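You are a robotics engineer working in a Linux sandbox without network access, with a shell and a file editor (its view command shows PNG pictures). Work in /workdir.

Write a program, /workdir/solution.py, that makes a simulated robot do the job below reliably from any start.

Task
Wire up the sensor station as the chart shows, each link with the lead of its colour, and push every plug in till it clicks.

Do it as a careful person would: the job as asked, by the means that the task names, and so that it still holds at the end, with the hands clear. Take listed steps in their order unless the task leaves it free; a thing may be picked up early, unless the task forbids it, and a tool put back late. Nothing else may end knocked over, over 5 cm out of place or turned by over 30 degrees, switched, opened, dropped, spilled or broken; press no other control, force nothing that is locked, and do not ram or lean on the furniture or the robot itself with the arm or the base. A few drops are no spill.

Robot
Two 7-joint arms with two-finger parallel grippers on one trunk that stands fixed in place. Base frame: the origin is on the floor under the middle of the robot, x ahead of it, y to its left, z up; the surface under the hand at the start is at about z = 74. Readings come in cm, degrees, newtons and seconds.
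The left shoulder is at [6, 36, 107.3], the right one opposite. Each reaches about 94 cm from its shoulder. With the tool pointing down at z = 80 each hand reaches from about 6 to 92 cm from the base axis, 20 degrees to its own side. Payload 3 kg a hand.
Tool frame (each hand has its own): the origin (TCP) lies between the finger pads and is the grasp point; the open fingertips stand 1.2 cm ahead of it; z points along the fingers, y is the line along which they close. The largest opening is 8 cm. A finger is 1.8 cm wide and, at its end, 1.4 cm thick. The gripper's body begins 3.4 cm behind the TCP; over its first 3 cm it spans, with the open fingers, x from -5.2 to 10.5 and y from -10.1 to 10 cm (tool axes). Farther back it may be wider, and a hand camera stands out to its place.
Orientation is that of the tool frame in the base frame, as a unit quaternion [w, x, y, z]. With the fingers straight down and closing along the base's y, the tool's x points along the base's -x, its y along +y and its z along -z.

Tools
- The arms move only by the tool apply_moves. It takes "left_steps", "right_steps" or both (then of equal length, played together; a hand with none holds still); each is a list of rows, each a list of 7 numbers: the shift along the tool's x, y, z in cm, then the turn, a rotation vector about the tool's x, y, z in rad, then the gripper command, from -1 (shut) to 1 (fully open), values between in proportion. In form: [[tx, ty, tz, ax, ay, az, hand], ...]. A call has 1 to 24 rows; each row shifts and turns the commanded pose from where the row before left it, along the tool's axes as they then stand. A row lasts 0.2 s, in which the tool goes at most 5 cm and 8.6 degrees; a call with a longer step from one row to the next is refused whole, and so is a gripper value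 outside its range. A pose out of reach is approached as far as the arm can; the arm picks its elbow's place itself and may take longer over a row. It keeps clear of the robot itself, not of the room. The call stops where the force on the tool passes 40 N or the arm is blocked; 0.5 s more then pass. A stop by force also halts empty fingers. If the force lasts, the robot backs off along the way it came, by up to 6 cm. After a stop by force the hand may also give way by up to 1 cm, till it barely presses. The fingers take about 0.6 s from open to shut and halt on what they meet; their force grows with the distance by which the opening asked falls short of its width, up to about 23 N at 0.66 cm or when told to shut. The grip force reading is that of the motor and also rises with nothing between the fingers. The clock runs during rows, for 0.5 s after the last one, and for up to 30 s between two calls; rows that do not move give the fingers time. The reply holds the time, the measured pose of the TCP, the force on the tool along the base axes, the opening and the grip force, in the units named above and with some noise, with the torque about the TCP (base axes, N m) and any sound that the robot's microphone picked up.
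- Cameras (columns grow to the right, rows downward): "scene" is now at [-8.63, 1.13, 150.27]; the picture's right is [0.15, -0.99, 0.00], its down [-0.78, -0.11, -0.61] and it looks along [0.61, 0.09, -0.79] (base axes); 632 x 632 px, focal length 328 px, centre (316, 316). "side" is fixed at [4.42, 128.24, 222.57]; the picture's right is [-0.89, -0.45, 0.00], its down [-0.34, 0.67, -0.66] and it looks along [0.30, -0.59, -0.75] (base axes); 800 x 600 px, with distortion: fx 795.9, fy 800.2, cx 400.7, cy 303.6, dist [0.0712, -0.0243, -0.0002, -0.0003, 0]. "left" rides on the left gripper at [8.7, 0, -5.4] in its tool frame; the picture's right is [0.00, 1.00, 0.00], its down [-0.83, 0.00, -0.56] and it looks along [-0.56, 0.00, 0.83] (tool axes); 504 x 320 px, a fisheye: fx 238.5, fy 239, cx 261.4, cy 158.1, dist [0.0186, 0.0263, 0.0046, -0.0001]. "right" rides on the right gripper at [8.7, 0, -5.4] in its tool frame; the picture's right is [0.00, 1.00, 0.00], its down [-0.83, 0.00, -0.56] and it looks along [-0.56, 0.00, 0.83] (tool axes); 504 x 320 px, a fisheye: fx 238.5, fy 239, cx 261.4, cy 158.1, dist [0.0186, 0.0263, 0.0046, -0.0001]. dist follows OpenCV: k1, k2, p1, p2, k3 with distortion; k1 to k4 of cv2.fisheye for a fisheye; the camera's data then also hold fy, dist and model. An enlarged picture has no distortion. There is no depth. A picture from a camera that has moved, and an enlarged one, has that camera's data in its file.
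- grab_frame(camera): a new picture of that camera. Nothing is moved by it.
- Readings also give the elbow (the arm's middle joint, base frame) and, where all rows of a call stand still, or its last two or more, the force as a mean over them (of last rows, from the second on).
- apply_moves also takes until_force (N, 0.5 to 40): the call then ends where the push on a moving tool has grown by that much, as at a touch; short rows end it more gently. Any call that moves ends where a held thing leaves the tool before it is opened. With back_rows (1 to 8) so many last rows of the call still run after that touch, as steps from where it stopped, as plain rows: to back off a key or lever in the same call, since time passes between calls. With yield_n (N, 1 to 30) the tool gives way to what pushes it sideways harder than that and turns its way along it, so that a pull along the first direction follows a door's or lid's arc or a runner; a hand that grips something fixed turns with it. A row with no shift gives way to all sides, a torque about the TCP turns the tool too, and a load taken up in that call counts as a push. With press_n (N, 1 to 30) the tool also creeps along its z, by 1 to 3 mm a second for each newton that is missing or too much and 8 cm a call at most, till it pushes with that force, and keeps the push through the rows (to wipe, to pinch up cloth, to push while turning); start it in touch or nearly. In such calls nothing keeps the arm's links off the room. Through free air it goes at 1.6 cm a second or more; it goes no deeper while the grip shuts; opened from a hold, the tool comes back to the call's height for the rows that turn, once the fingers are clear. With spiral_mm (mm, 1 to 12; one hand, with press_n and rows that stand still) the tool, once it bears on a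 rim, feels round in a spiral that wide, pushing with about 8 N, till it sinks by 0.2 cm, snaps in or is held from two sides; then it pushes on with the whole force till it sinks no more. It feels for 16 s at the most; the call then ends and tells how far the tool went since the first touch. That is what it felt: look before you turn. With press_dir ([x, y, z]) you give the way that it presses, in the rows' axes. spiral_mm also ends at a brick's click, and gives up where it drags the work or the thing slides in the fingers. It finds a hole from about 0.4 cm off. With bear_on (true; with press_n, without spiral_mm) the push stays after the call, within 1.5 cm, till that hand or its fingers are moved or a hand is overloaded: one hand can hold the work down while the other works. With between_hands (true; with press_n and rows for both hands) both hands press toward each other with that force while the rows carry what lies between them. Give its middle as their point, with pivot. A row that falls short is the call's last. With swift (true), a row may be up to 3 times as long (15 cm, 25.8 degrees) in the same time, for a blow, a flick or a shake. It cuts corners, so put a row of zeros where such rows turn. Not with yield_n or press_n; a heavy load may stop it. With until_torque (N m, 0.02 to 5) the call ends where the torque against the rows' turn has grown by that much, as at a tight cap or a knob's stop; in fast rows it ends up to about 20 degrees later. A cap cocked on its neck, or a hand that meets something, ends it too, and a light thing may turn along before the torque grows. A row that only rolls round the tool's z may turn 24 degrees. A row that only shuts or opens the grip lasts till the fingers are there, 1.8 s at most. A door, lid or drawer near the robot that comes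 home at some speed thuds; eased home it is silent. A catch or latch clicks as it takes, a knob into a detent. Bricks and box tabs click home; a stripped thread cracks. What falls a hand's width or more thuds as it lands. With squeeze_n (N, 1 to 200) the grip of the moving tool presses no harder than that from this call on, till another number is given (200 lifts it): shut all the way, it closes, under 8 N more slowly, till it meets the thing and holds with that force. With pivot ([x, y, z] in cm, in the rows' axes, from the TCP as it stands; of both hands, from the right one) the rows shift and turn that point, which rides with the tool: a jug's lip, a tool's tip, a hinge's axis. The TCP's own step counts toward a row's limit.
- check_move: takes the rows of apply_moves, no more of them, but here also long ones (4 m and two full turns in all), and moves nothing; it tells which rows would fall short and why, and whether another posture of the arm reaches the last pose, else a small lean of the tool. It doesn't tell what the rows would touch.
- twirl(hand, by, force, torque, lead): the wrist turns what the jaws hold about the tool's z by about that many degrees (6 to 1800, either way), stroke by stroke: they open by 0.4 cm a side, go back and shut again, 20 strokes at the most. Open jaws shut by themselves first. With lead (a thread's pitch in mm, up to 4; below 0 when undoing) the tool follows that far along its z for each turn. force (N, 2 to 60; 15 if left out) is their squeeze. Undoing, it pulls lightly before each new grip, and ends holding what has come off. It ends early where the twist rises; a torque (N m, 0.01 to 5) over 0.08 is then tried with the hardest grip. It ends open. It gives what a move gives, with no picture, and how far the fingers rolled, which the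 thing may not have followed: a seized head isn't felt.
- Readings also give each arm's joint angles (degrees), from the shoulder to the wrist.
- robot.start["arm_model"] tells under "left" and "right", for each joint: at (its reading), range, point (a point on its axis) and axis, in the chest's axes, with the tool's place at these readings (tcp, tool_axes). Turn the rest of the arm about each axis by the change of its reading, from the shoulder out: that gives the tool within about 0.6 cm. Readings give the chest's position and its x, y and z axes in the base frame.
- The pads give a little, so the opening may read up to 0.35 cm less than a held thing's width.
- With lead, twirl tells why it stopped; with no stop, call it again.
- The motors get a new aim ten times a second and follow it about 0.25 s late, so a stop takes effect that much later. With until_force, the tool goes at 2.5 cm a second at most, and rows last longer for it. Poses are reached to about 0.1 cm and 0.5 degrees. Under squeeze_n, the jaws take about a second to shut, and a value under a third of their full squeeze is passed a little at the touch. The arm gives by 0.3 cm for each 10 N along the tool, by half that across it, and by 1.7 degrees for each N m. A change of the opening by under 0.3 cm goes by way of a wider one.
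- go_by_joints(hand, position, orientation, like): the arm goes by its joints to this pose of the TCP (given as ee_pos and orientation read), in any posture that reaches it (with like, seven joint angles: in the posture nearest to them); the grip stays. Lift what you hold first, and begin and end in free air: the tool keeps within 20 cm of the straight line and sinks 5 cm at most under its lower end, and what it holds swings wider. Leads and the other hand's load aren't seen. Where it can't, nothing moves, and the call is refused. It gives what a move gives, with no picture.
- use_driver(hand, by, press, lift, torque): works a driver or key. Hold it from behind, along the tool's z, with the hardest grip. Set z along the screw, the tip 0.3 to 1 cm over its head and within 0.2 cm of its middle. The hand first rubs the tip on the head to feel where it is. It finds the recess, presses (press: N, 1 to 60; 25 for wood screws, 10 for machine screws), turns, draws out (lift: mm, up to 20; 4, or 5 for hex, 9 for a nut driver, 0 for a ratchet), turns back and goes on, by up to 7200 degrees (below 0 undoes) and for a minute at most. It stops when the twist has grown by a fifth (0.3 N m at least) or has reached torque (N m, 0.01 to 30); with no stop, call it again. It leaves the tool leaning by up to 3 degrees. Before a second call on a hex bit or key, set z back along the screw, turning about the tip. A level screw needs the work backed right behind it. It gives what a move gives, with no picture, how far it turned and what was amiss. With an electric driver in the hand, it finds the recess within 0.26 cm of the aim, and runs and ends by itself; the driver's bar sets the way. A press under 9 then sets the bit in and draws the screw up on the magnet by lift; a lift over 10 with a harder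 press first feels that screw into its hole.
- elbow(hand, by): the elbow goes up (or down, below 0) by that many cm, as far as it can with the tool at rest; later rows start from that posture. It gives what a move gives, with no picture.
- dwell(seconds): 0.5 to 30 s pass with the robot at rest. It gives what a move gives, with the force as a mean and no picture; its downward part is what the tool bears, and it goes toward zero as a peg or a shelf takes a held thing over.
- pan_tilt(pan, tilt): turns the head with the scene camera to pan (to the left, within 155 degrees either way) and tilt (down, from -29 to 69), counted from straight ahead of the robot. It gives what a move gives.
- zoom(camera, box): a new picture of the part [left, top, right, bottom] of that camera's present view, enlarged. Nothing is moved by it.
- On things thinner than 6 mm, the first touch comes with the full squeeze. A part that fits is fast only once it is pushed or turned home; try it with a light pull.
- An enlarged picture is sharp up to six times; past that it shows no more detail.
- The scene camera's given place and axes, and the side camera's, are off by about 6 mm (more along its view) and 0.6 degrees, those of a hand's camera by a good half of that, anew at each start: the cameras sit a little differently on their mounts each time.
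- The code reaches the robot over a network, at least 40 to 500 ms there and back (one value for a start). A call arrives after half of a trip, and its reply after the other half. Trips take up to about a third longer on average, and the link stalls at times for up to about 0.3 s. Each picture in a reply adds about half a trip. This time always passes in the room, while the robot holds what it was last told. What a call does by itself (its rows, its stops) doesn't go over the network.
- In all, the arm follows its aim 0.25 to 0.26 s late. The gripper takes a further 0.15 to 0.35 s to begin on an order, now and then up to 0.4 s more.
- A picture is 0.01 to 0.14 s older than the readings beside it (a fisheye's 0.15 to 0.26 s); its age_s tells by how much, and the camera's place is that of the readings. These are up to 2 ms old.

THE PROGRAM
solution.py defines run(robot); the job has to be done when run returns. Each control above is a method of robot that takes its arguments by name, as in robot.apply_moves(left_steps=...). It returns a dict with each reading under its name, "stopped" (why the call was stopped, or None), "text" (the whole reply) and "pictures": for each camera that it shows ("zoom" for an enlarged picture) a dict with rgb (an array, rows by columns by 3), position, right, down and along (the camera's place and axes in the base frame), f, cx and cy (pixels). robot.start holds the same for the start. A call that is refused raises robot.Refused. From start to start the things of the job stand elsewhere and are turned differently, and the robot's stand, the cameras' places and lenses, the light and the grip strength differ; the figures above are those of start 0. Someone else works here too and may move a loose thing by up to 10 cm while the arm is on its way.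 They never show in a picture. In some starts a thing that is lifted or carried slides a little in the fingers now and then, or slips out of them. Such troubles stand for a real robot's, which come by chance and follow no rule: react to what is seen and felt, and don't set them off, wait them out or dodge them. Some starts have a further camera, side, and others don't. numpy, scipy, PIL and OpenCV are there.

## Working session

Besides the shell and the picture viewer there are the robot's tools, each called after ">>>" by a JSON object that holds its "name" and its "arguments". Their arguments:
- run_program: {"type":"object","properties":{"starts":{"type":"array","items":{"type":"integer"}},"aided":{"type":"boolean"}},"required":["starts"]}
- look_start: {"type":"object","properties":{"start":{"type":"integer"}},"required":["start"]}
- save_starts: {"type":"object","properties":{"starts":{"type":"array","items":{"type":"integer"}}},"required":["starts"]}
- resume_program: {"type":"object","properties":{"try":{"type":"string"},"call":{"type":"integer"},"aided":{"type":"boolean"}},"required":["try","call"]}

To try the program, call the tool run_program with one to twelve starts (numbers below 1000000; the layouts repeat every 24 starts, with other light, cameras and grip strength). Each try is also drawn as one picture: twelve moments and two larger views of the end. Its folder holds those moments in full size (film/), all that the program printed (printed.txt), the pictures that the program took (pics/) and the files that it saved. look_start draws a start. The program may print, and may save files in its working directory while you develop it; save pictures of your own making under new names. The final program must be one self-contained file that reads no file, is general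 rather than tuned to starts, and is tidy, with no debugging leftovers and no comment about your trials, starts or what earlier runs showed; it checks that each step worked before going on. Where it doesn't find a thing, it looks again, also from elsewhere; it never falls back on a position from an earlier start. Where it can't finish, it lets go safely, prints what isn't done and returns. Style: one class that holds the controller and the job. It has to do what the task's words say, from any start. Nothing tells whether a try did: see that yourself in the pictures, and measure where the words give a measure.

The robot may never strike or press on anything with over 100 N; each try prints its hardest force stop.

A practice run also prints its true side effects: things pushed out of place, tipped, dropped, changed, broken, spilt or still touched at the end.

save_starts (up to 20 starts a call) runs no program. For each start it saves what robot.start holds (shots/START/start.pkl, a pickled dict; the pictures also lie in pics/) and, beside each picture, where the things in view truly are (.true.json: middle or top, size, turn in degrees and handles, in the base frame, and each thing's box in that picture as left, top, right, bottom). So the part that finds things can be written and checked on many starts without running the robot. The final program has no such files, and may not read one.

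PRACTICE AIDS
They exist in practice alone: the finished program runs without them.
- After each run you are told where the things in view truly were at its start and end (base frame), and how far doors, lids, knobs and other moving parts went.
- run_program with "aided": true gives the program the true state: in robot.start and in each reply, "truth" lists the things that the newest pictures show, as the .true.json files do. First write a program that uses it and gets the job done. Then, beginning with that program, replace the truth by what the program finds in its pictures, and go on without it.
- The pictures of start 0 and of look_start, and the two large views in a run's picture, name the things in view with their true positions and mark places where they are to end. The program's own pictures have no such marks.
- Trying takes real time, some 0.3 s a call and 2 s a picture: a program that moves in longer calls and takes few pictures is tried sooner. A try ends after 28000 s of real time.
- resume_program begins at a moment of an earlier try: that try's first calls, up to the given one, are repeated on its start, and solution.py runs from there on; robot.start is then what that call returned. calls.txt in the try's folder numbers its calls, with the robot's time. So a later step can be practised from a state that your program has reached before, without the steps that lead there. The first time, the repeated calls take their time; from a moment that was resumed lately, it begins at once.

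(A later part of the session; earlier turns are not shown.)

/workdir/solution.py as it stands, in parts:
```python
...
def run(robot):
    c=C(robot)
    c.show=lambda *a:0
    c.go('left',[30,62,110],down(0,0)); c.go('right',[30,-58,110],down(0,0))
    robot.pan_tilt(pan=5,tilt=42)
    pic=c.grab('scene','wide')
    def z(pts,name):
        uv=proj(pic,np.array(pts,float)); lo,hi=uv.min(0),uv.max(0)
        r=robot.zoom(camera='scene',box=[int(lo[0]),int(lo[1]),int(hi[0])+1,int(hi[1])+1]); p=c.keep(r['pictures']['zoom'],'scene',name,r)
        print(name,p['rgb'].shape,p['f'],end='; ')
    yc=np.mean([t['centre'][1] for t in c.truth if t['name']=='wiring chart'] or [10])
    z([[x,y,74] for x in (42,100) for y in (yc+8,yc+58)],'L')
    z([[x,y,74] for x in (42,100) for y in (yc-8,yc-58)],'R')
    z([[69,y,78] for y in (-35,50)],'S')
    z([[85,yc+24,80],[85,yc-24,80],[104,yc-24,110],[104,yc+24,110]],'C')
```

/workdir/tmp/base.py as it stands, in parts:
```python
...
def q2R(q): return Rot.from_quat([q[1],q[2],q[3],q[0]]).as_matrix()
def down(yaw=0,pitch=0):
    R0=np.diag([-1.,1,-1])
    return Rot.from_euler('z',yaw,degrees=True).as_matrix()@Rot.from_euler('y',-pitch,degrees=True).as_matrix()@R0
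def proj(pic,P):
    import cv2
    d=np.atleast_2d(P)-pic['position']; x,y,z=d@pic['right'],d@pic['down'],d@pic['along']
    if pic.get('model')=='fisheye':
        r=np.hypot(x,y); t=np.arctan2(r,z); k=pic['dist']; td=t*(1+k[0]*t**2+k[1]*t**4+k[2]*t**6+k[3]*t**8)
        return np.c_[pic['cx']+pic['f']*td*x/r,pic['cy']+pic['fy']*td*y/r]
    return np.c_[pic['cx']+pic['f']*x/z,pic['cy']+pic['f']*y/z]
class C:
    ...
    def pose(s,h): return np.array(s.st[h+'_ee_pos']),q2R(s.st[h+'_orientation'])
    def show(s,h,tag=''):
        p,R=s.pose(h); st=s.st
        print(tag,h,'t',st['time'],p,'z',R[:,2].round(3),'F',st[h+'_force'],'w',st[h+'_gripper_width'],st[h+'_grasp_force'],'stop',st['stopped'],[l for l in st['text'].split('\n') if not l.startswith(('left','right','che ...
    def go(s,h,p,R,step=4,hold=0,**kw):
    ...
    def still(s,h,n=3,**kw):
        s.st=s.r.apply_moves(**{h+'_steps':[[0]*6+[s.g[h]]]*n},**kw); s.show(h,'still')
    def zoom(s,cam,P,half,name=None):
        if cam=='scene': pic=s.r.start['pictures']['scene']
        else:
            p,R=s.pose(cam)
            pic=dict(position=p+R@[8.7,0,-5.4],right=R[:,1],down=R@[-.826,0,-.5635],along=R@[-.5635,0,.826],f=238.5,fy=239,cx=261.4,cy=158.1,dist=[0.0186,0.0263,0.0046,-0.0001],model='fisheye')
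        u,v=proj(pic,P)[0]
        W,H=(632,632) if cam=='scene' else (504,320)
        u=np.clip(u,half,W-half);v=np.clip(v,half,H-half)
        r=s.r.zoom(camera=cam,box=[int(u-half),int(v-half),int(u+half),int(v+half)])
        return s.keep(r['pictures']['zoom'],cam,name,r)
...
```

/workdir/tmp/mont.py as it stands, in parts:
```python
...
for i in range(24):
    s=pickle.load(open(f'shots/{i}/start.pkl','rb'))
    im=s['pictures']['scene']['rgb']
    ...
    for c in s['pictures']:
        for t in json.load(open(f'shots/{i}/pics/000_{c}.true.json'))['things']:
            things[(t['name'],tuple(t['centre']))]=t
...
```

View /workdir/tmp/a.png

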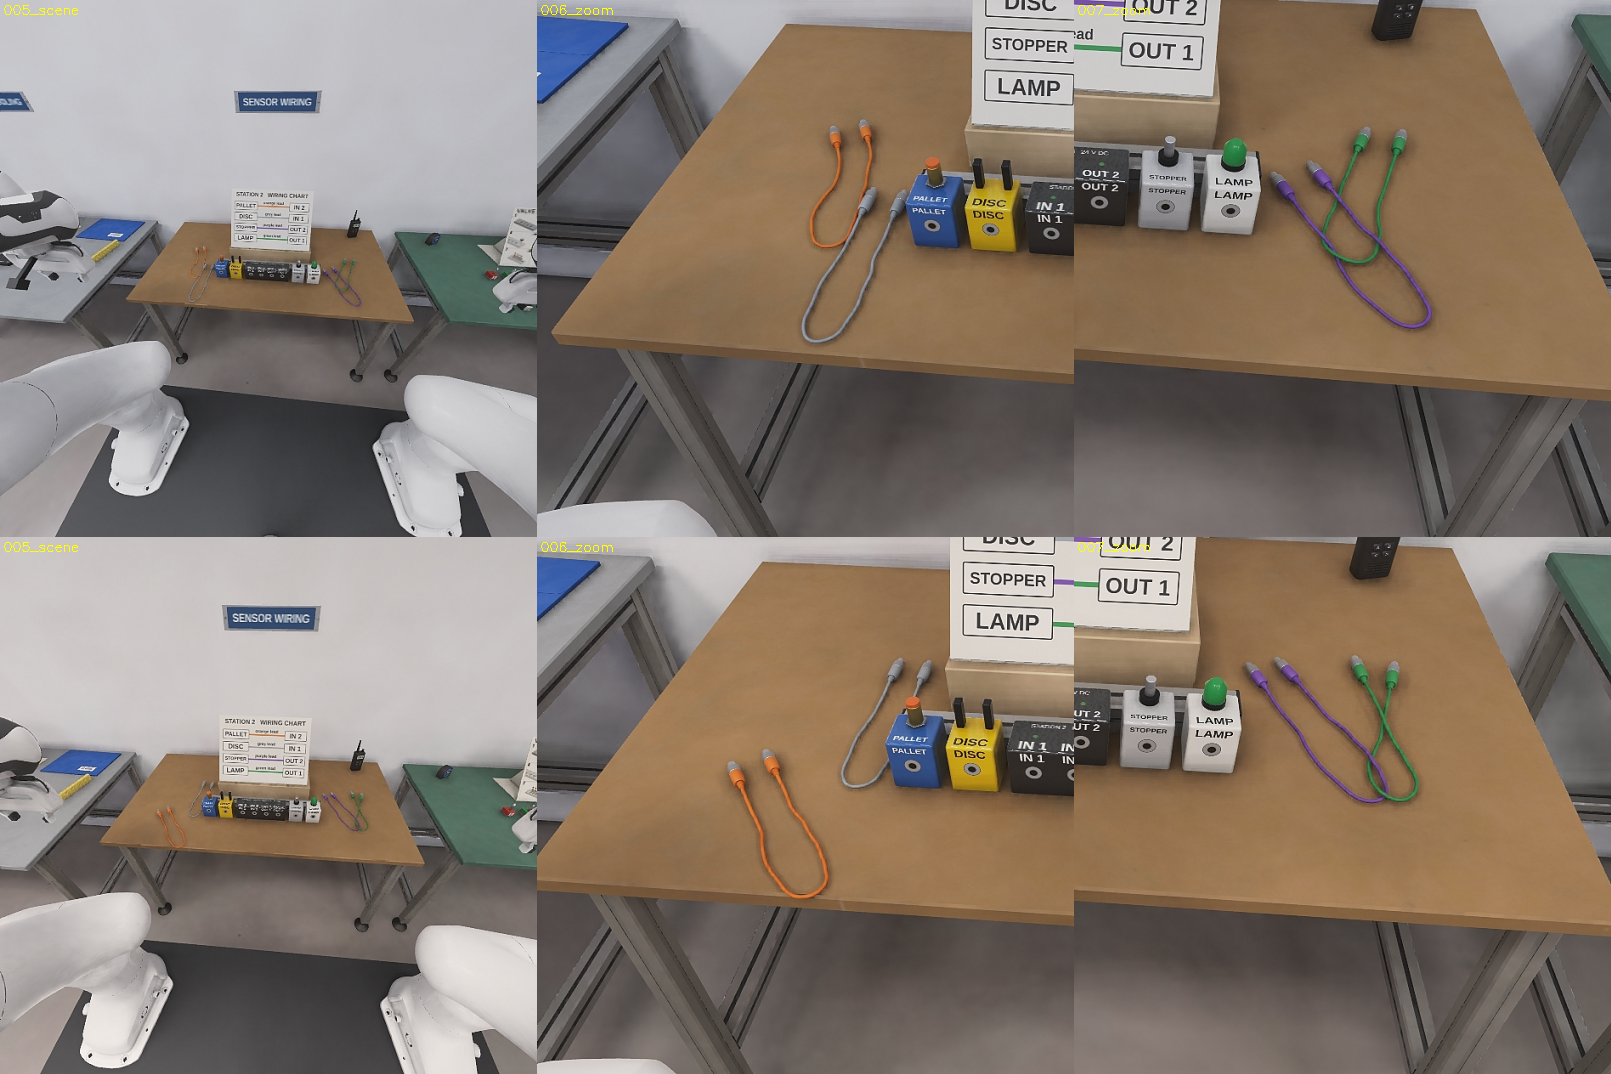

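```bash
cd /workdir; python3 - <<'E'
import pickle,json,sys,cv2
sys.path.insert(0,'tmp')
from base import *
ims=[]
for i in range(24):
    s=pickle.load(open(f'shots/{i}/start.pkl','rb')); p=s['pictures']['side']
    T={}
    for c in s['pictures']:
        for t in json.load(open(f'shots/{i}/pics/000_{c}.true.json'))['things']: T[t['name']]=t
    print(i,[(n[:2],np.round(np.mean(np.array(T[n]['corners'])[np.argsort(np.array(T[n]['corners'])[:,0])[:2],:2],0)).tolist()) for n in ('grey lead','orange lead','purple lead','green lead') if n in T], T.get('wiring chart',{}).get('centre'))
    if i in (1,3,8,11,14,16,19,20,21):
        p=s['pictures']['left']
        u,v=proj(p,T['grey lead']['centre'])[0].astype(int); u=np.clip(u,70,434); v=np.clip(v,70,250)
        im=cv2.resize(p['rgb'][v-70:v+70,u-70:u+70],None,fx=2.5,fy=2.5,interpolation=cv2.INTER_CUBIC); cv2.putText(im,str(i),(3,20),0,0.7,(255,255,0),2); ims.append(im)
cv2.imwrite('tmp/a.png',np.vstack([np.hstack(ims[r*3:r*3+3]) for r in range(3)])[...,::-1])
E
```

```text
0 [('gr', [61.0, 39.0]), ('or', [44.0, 59.0]), ('pu', [61.0, -29.0]), ('gr', [53.0, -36.0])] [94.4, 10.0, 95.3]
1 [('gr', [70.0, 29.0]), ('or', [49.0, 47.0]), ('pu', [49.0, -38.0]), ('gr', [59.0, -52.0])] [94.4, 0.0, 95.3]
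2 [('gr', [68.0, 43.0]), ('or', [53.0, 73.0]), ('pu', [53.0, -6.0]), ('gr', [69.0, -27.0])] None
3 [('gr', [68.0, 43.0]), ('or', [63.0, 53.0]), ('pu', [69.0, -16.0]), ('gr', [55.0, -15.0])] None
4 [('gr', [58.0, 33.0]), ('or', [53.0, 65.0]), ('pu', [67.0, -29.0]), ('gr', [56.0, -44.0])] [94.6, 5.3, 95.3]
5 [('gr', [53.0, 43.0]), ('or', [68.0, 47.0]), ('pu', [58.0, -33.0]), ('gr', [66.0, -26.0])] None
6 [('gr', [64.0, 40.0]), ('or', [48.0, 59.0]), ('pu', [60.0, -18.0]), ('gr', [62.0, -34.0])] None
7 [('gr', [52.0, 46.0]), ('or', [61.0, 40.0]), ('pu', [68.0, -24.0]), ('gr', [68.0, -24.0])] [94.4, 10.0, 95.3]
8 [('gr', [44.0, 46.0]), ('or', [69.0, 46.0]), ('pu', [64.0, -19.0]), ('gr', [60.0, -25.0])] None
9 [('gr', [64.0, 49.0]), ('or', [52.0, 58.0]), ('pu', [69.0, -19.0]), ('gr', [54.0, -40.0])] [95.1, 10.6, 95.3]
10 [('gr', [67.0, 39.0]), ('or', [49.0, 55.0]), ('pu', [77.0, -8.0]), ('gr', [52.0, -24.0])] [95.0, 9.4, 95.3]
11 [('gr', [51.0, 42.0]), ('or', [70.0, 44.0]), ('pu', [51.0, -31.0]), ('gr', [48.0, -45.0])] [94.4, 5.5, 95.3]
12 [('gr', [49.0, 33.0]), ('or', [52.0, 46.0]), ('pu', [52.0, -16.0]), ('gr', [65.0, -47.0])] [94.8, 10.1, 95.3]
13 [('gr', [57.0, 52.0]), ('or', [67.0, 56.0]), ('pu', [48.0, -15.0]), ('gr', [67.0, -21.0])] None
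14 [('gr', [69.0, 42.0]), ('or', [54.0, 57.0]), ('pu', [71.0, -21.0]), ('gr', [53.0, -24.0])] None
15 [('gr', [64.0, 50.0]), ('or', [50.0, 48.0]), ('pu', [46.0, -24.0]), ('gr', [70.0, -35.0])] [94.4, 10.0, 95.3]
16 [('gr', [68.0, 39.0]), ('or', [67.0, 46.0]), ('pu', [63.0, -19.0]), ('gr', [50.0, -39.0])] [94.4, 10.0, 95.3]
17 [('gr', [49.0, 62.0]), ('or', [46.0, 66.0]), ('pu', [53.0, -18.0]), ('gr', [68.0, -36.0])] [94.5, 20.1, 95.3]
18 [('gr', [56.0, 61.0]), ('or', [47.0, 73.0]), ('pu', [50.0, -4.0]), ('gr', [69.0, -23.0])] None
19 [('gr', [69.0, 41.0]), ('or', [52.0, 41.0]), ('pu', [67.0, -32.0]), ('gr', [67.0, -34.0])] None
20 [('gr', [55.0, 37.0]), ('or', [74.0, 49.0]), ('pu', [61.0, -26.0]), ('gr', [52.0, -39.0])] [95.1, 10.6, 95.3]
21 [('gr', [55.0, 39.0]), ('or', [70.0, 42.0]), ('pu', [68.0, -35.0]), ('gr', [51.0, -40.0])] None
22 [('gr', [52.0, 33.0]), ('or', [66.0, 57.0]), ('pu', [59.0, -16.0]), ('gr', [72.0, -37.0])] [94.4, 10.0, 95.3]
23 [('gr', [53.0, 34.0]), ('or', [52.0, 55.0]), ('pu', [56.0, -35.0]), ('gr', [71.0, -39.0])] None
```

View /workdir/tmp/a.png

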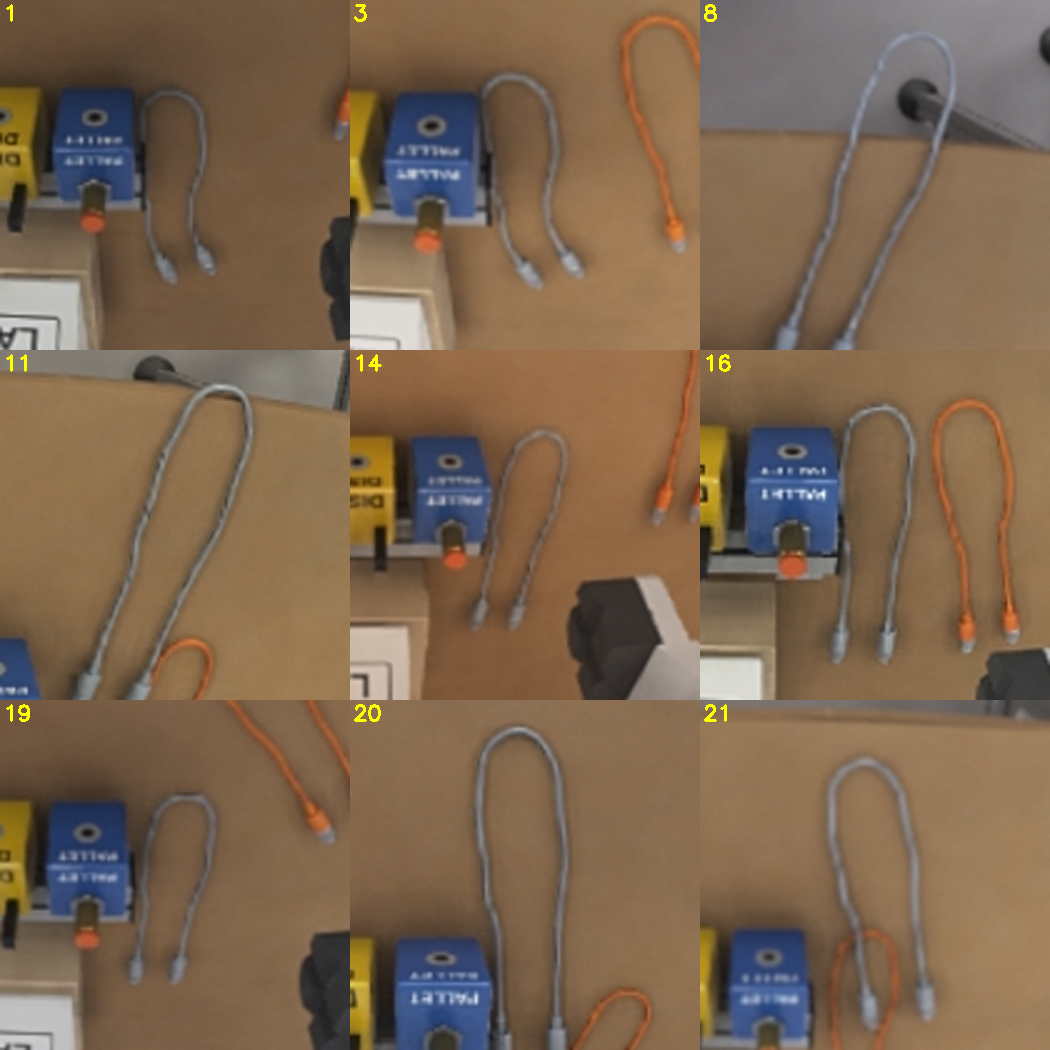

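```bash
cd /workdir; cat tmp/base.py > solution.py; cat >> solution.py <<'E'
def run(robot):
    c=C(robot); h='right'; show=c.show; c.show=lambda *a:0
    c.g[h]=-0.4
    def touch(p,R,q,tag):
        c.go(h,p,R); c.go(h,q,R,step=0.3,until_force=3); pp,_=c.pose(h); print(tag,pp,c.st['stopped'] and 'stop',c.st['right_moment']); c.go(h,p,R)
    c.go(h,[58,5,88],down())
    touch([62,9,75.8],down(0,0),[68,9,75.8],'front0')
    touch([62,9,75.8],down(0,15),[68.5,9,75.8],'front15')
    touch([62,-5,75.8],down(0,15),[68.5,-5,75.8],'front15')
    for t in (20,25,30): touch([62,0,79],down(0,t),[62,0,74],f'down{t}')
    c.go(h,[56,0,82],down(0,0))
    touch([56,5,75.8],down(90,0),[62,5,75.8],'end+90')
    c.go(h,[56,-10,82],down(0,0))
    touch([56,-12,75.8],down(-90,0),[62,-12,75.8],'end-90')
    c.go(h,[56,-10,82],down(0,0))
    for t in (0,-15,-25,-35): touch([56,-10,79],down(0,t),[56,-10,74],f'down{t}')
    c.go(h,[50,-20,100],down(0,0))
    c.go(h,[35,-12,108],down(90)@Rot.from_euler('x',-45,degrees=True).as_matrix())
    c.zoom('scene',c.pose('right')[0]+[0,0,5],100,'hand1')
E
```

```text
(no output)
```

>>> {"name": "run_program", "arguments": {"starts": [0], "aided": true}}

```text
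start 0: the program ran to its end; ended at 93 s after 43 calls; force stops 0; side effects: none; picture: runs/008_start0/film.png
truly, at the start (base frame, cm): orange lead middle [53.9, 57.6, 74.2]; orange plug middle [67.6, 58.3, 74.7], turned 84.0 degrees; orange plug middle [67.1, 54.0, 74.7], turned 84.0 degrees; grey lead middle [69.8, 42.9, 74.3]; grey plug middle [81.8, 49.5, 74.7], turned 110.0 degrees; grey plug middle [83.3, 45.4, 74.7], turned 109.0 degrees; purple lead middle [70.2, -26.0, 74.3]; purple plug middle [82.1, -19.1, 74.7], turned 113.0 degrees; purple plug middle [83.7, -23.1, 74.7], turned 110.0 degrees; green lead middle [61.5, -34.7, 74.3]; green plug middle [74.8, -32.6, 74.7], turned 94.0 degrees; green plug middle [75.0, -34.1, 74.7], turned 97.0 degrees; wiring chart middle [94.4, 10.0, 95.3], turned -90.0 degrees
truly, at the end (base frame, cm): orange lead middle [53.9, 57.6, 74.2]; orange plug middle [67.6, 58.3, 74.7], turned 84.0 degrees; orange plug middle [67.1, 54.0, 74.7], turned 84.0 degrees; grey lead middle [69.8, 42.9, 74.3]; grey plug middle [81.8, 49.5, 74.7], turned 110.0 degrees; grey plug middle [83.3, 45.4, 74.7], turned 109.0 degrees; purple lead middle [70.2, -26.0, 74.3]; purple plug middle [82.1, -19.1, 74.7], turned 113.0 degrees; purple plug middle [83.7, -23.1, 74.7], turned 110.0 degrees; green lead middle [61.5, -34.7, 74.3]; green plug middle [74.8, -32.6, 74.7], turned 94.0 degrees; green plug middle [75.0, -34.1, 74.7], turned 97.0 degrees
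front0 [63.82  9.26 75.94] stop [0.04, -0.05, 0.0]
front15 [65.12  8.95 75.83] stop [0.01, -0.02, -0.01]
front15 [65.13 -4.8  75.58] stop [0.0, -0.02, 0.02]
down20 [62.05 -0.   75.47] stop [-0.03, 0.02, -0.02]
down25 [61.8   0.09 75.49] stop [-0.02, 0.02, -0.01]
down30 [62.1   0.01 75.52] stop [0.0, 0.01, -0.02]
end+90 [58.93  5.02 75.73] stop [0.01, -0.06, 0.02]
end-90 [ 58.89 -11.95  75.82] stop [0.01, 0.02, -0.01]
down0 [55.88 -9.91 75.24] stop [0.02, -0.03, -0.03]
down-15 [ 56.01 -10.05  75.43] stop [0.01, -0.01, 0.02]
down-25 [56.07 -9.82 75.5 ] stop [0.0, -0.03, 0.02]
down-35 [56.13 -9.92 75.53] stop [0.01, 0.01, 0.01]
```

```bash
cd /workdir; python3 - <<'E'
import pickle,json,sys,cv2
sys.path.insert(0,'tmp')
from base import *
p=pickle.load(open('runs/008_start0/hand1.pkl','rb'));im=p['rgb'].copy()
R=q2R(p['st']['right_orientation']);t=np.array(p['st']['right_ee_pos'])
for y in (0,):
  for x,z in ((0,0),(-5.2,-4.2),(-3.2,-3.4),(3.2,-3.4),(8.7,-5.4),(10.5,-6.4),(-5.2,-10)):
    u,v=proj(p,t+R@[x,y,z])[0];cv2.circle(im,(int(u),int(v)),3,(255,0,0),-1)
def load(f):
    j=json.load(open(f+'.json'));j={k:np.array(v) if isinstance(v,list) else v for k,v in j.items()};j['rgb']=cv2.imread(f+'.png')[...,::-1].copy();return j
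def box(p,im,lo,hi):
    for a in range(3):
        for i in range(4):
            q=np.array([lo,lo],float);o=[k for k in range(3) if k!=a];q[1,a]=hi[a]
            if i&1:q[:,o[0]]=hi[o[0]]
            if i&2:q[:,o[1]]=hi[o[1]]
            L=q[0]+np.linspace(0,1,40)[:,None]*(q[1]-q[0]);uv=proj(p,L);cv2.polylines(im,[uv.astype(np.int32)],False,(255,0,0),1)
outs=[im]
for f in('014_right','016_right'):
    p=load('runs/003_start0/pics/'+f);im=cv2.resize(p['rgb'],None,fx=2,fy=2);p.update(f=p['f']*2,fy=p['fy']*2,cx=p['cx']*2,cy=p['cy']*2)
    box(p,im,[69.05,-16.2,74],[75.5,-9.8,82]);box(p,im,[75.5,-17.5,74],[79.5,0,80]);box(p,im,[84,-12,74],[105,10,82])
    outs.append(im[:632,400:1008])
cv2.imwrite('tmp/a.png',np.hstack(outs)[...,::-1])
E
```

```text
(no output)
```

View /workdir/tmp/a.png

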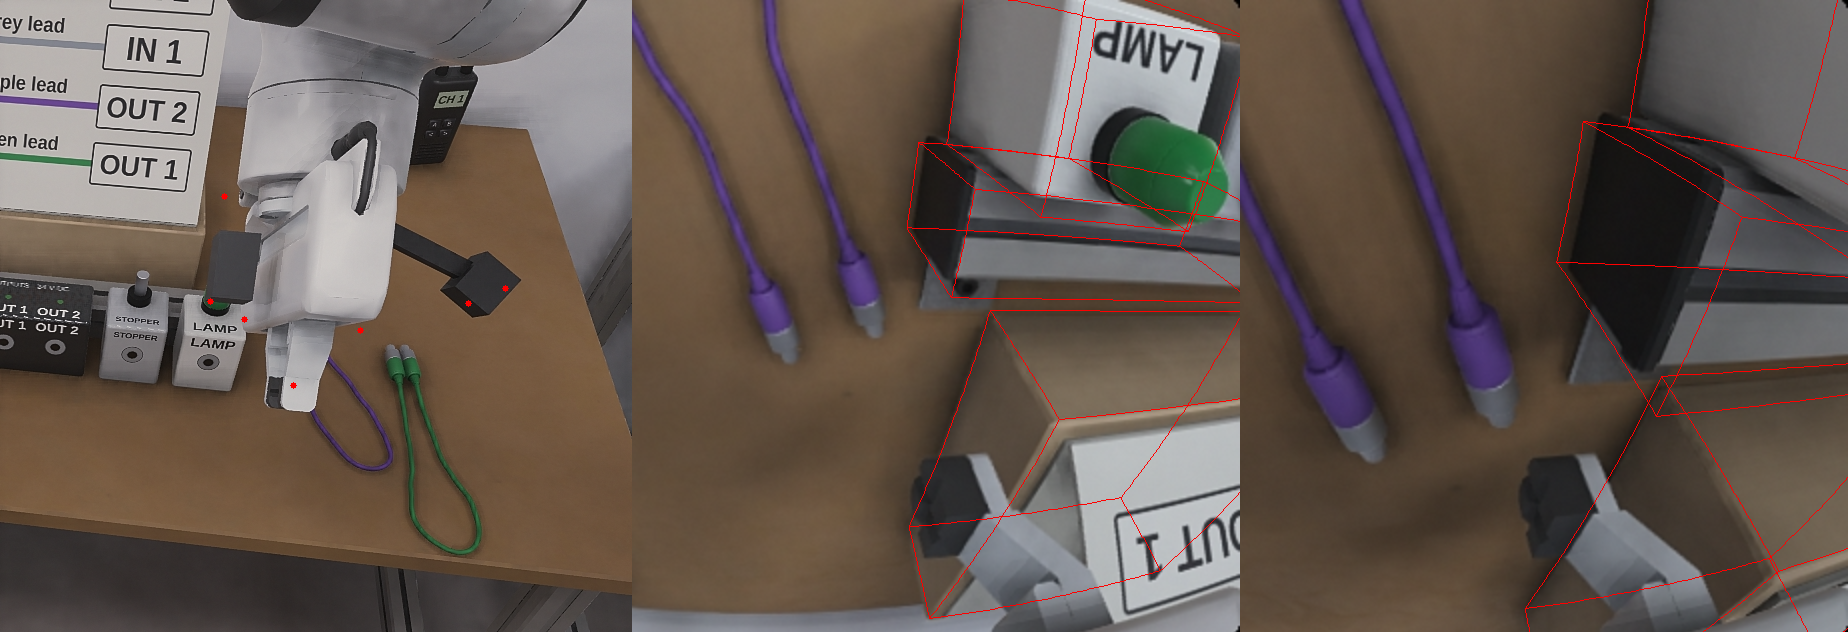

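```bash
cd /workdir; cat tmp/base.py > solution.py; cat >> solution.py <<'E'
import time
def run(robot):
    c=C(robot); h='left'; c.g[h]=-1; R=down(0,15); show=c.show; quiet=lambda *a:0
    c.st=robot.dwell(seconds=0.5)
    def pl(): 
        t=c.st['truth']; return [(x['centre'],x['yaw'],x['tilt']) for x in t if x['name']=='orange plug' and x['centre'][2]>76]
    for dy,dz,sp in ((0.2,0,4),(0,0.35,5),(-0.3,-0.3,6)):
        c.show=quiet
        c.go(h,[64,33,78.9],R)
        for i in range(3): c.go(h,[65.4,33+dy,78.9+dz],R)
        c.show=show; c.show(h,'before'); print(pl())
        Rm=c.pose(h)[1]; d=(Rm.T@[1,0,0]).tolist()
        c.still(h,3,press_n=15,spiral_mm=sp,press_dir=d); print(pl())
        c.still(h,3)
        c.st=robot.apply_moves(left_steps=[[*(-0.1*np.array(d)),0,0,0,-1]]*20,until_force=6); c.show(h,'pull'); print(pl())
        c.st=robot.apply_moves(left_steps=[[*(-0.1*np.array(d)),0,0,0,-1]]*20); c.show(h,'pull2'); print(pl())
        if c.st['left_gripper_width']<1 or c.st['stopped']: break
E
```

```text
(no output)
```

>>> {"name": "resume_program", "arguments": {"try": "runs/005_start0", "call": 24, "aided": true}}

```text
start 0: the program ran to its end; ended at 84 s after 25 calls; force stops 0; side effects: io orange b is still touched; picture: runs/009_start0/film.png
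truly, at the start (base frame, cm): orange lead middle [53.9, 57.6, 74.2]; orange plug middle [67.6, 58.3, 74.7], turned 84.0 degrees; orange plug middle [67.1, 54.0, 74.7], turned 84.0 degrees; grey lead middle [69.8, 42.9, 74.3]; grey plug middle [81.8, 49.5, 74.7], turned 110.0 degrees; grey plug middle [83.3, 45.4, 74.7], turned 109.0 degrees; purple lead middle [70.2, -26.0, 74.3]; purple plug middle [82.1, -19.1, 74.7], turned 113.0 degrees; purple plug middle [83.7, -23.1, 74.7], turned 110.0 degrees; green lead middle [61.5, -34.7, 74.3]; green plug middle [74.8, -32.6, 74.7], turned 94.0 degrees; green plug middle [75.0, -34.1, 74.7], turned 97.0 degrees; wiring chart middle [94.4, 10.0, 95.3], turned -90.0 degrees
truly, at the end (base frame, cm): orange lead middle [54.8, 44.3, 75.0]; orange plug middle [67.5, 58.7, 74.8], turned 126.0 degrees; orange plug middle [65.3, 33.0, 78.2], turned 91.0 degrees; grey lead middle [69.8, 42.9, 74.3]; grey plug middle [81.8, 49.5, 74.7], turned 110.0 degrees; grey plug middle [83.3, 45.4, 74.7], turned 109.0 degrees; purple lead middle [70.2, -26.0, 74.3]; purple plug middle [82.1, -19.1, 74.7], turned 113.0 degrees; purple plug middle [83.7, -23.1, 74.7], turned 110.0 degrees; green lead middle [61.5, -34.7, 74.3]; green plug middle [74.8, -32.6, 74.7], turned 94.0 degrees; green plug middle [75.0, -34.1, 74.7], turned 97.0 degrees; wiring chart middle [94.4, 10.0, 95.3], turned -90.0 degrees
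6 stop None []
[([65.9, 33.0, 78.6], 90.0, 89)]
still left t 56.1 [66.65 33.06 78.87] z [ 0.24 -0.01 -0.97] F [-0.3, 0.2, -0.4] w 1.39 22.8 stop stopped in row 3 (left hand): it sank and bears again, or is held from two sides; the commanded pose is now the measured one ['the left tool went since the first touch: [0.93, 0.02, -0.4]', 'stopped in row 3 (left hand): it sank and bears again, or is held from two sides; the commanded pose is now the measured one']
[([67.2, 33.1, 78.2], 90.0, 86)]
still left t 57.5 [66.65 33.06 78.87] z [ 0.24 -0.01 -0.97] F [1.6, -0.7, 0.2] w 1.39 22.9 stop None []
pull left t 59.1 [66.65 33.06 78.86] z [ 0.25 -0.01 -0.97] F [0.1, -0.3, 0.5] w 1.38 22.6 stop stopped in row 4 (left hand): the force on the tool changed by as much as was asked; the commanded pose now lies on the row's line, as far along as the tool got ["stopped in row 4 (left hand): the force on the tool changed by as much as was asked; the commanded pose now lies on the row's line, as far along as the tool got"]
[([67.1, 33.0, 78.2], 90.0, 86)]
pull2 left t 63.8 [64.62 33.2  78.98] z [ 0.24 -0.01 -0.97] F [0.3, 0.5, 0.2] w 1.38 23.3 stop None []
[([65.1, 33.2, 78.3], 90.0, 86)]
before left t 67.8 [65.42 32.68 78.57] z [ 0.26  0.   -0.97] F [0.2, -1.1, -0.2] w 1.39 23.2 stop None []
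[([65.9, 32.7, 77.9], 90.0, 87)]
still left t 76.3 [66.87 33.02 78.78] z [ 0.24  0.01 -0.97] F [-0.7, 0.3, -1.8] w 1.42 23.1 stop stopped in row 3 (left hand): it sank and bears again, or is held from two sides; the commanded pose is now the measured one ['the left tool went since the first touch: [1.1, 0.39, 0.27]', 'heard: snap', 'stopped in row 3 (left hand): it sank and bears again, or is held from two sides; the commanded pose is now the measured one']
[([67.3, 33.0, 78.1], 90.0, 88)]
still left t 77.7 [66.87 33.02 78.78] z [ 0.24  0.01 -0.97] F [-0.5, 0.7, -0.7] w 1.42 23.2 stop None []
pull left t 79.1 [66.86 33.02 78.78] z [ 0.24  0.01 -0.97] F [-0.4, -0.8, 0.1] w 1.42 23.3 stop stopped in row 3 (left hand): the force on the tool changed by as much as was asked; the commanded pose now lies on the row's line, as far along as the tool got ["stopped in row 3 (left hand): the force on the tool changed by as much as was asked; the commanded pose now lies on the row's line, as far along as the tool got"]
[([67.3, 33.0, 78.1], 90.0, 88)]
pull2 left t 83.9 [64.81 33.02 78.85] z [ 0.24  0.01 -0.97] F [0.5, 0.0, -0.5] w 1.42 23.0 stop None ['heard: pop']
[([65.2, 33.0, 78.1], 91.0, 88)]
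```

```bash
cd /workdir; cat $(ls -d runs/* | tail -1)/printed.txt | head -5 | cut -c1-500
```

```text
before left t 32.9 [65.42 33.2  78.89] z [ 0.27 -0.   -0.96] F [-0.8, -1.2, -0.9] w 1.39 22.9 stop None []
[([65.9, 33.2, 78.2], 90.0, 89)]
still left t 36.8 [66.81 33.05 78.76] z [ 0.25 -0.01 -0.97] F [-1.6, -0.6, -0.1] w 1.39 22.9 stop stopped in row 3 (left hand): it sank and bears again, or is held from two sides; the commanded pose is now the measured one ['the left tool went since the first touch: [0.77, -0.03, -0.01]', 'heard: snap', 'stopped in row 3 (left hand): it sank and bears again, or is held from two sides; the commanded pose is now the measured one']
[([67.3, 33.0, 78.1], 90.0, 88)]
still left t 38.1 [66.81 33.04 78.76] z [ 0.25 -0.01 -0.97] F [-0.4, 0.7, 0.1] w 1.39 23.0 stop None []
```

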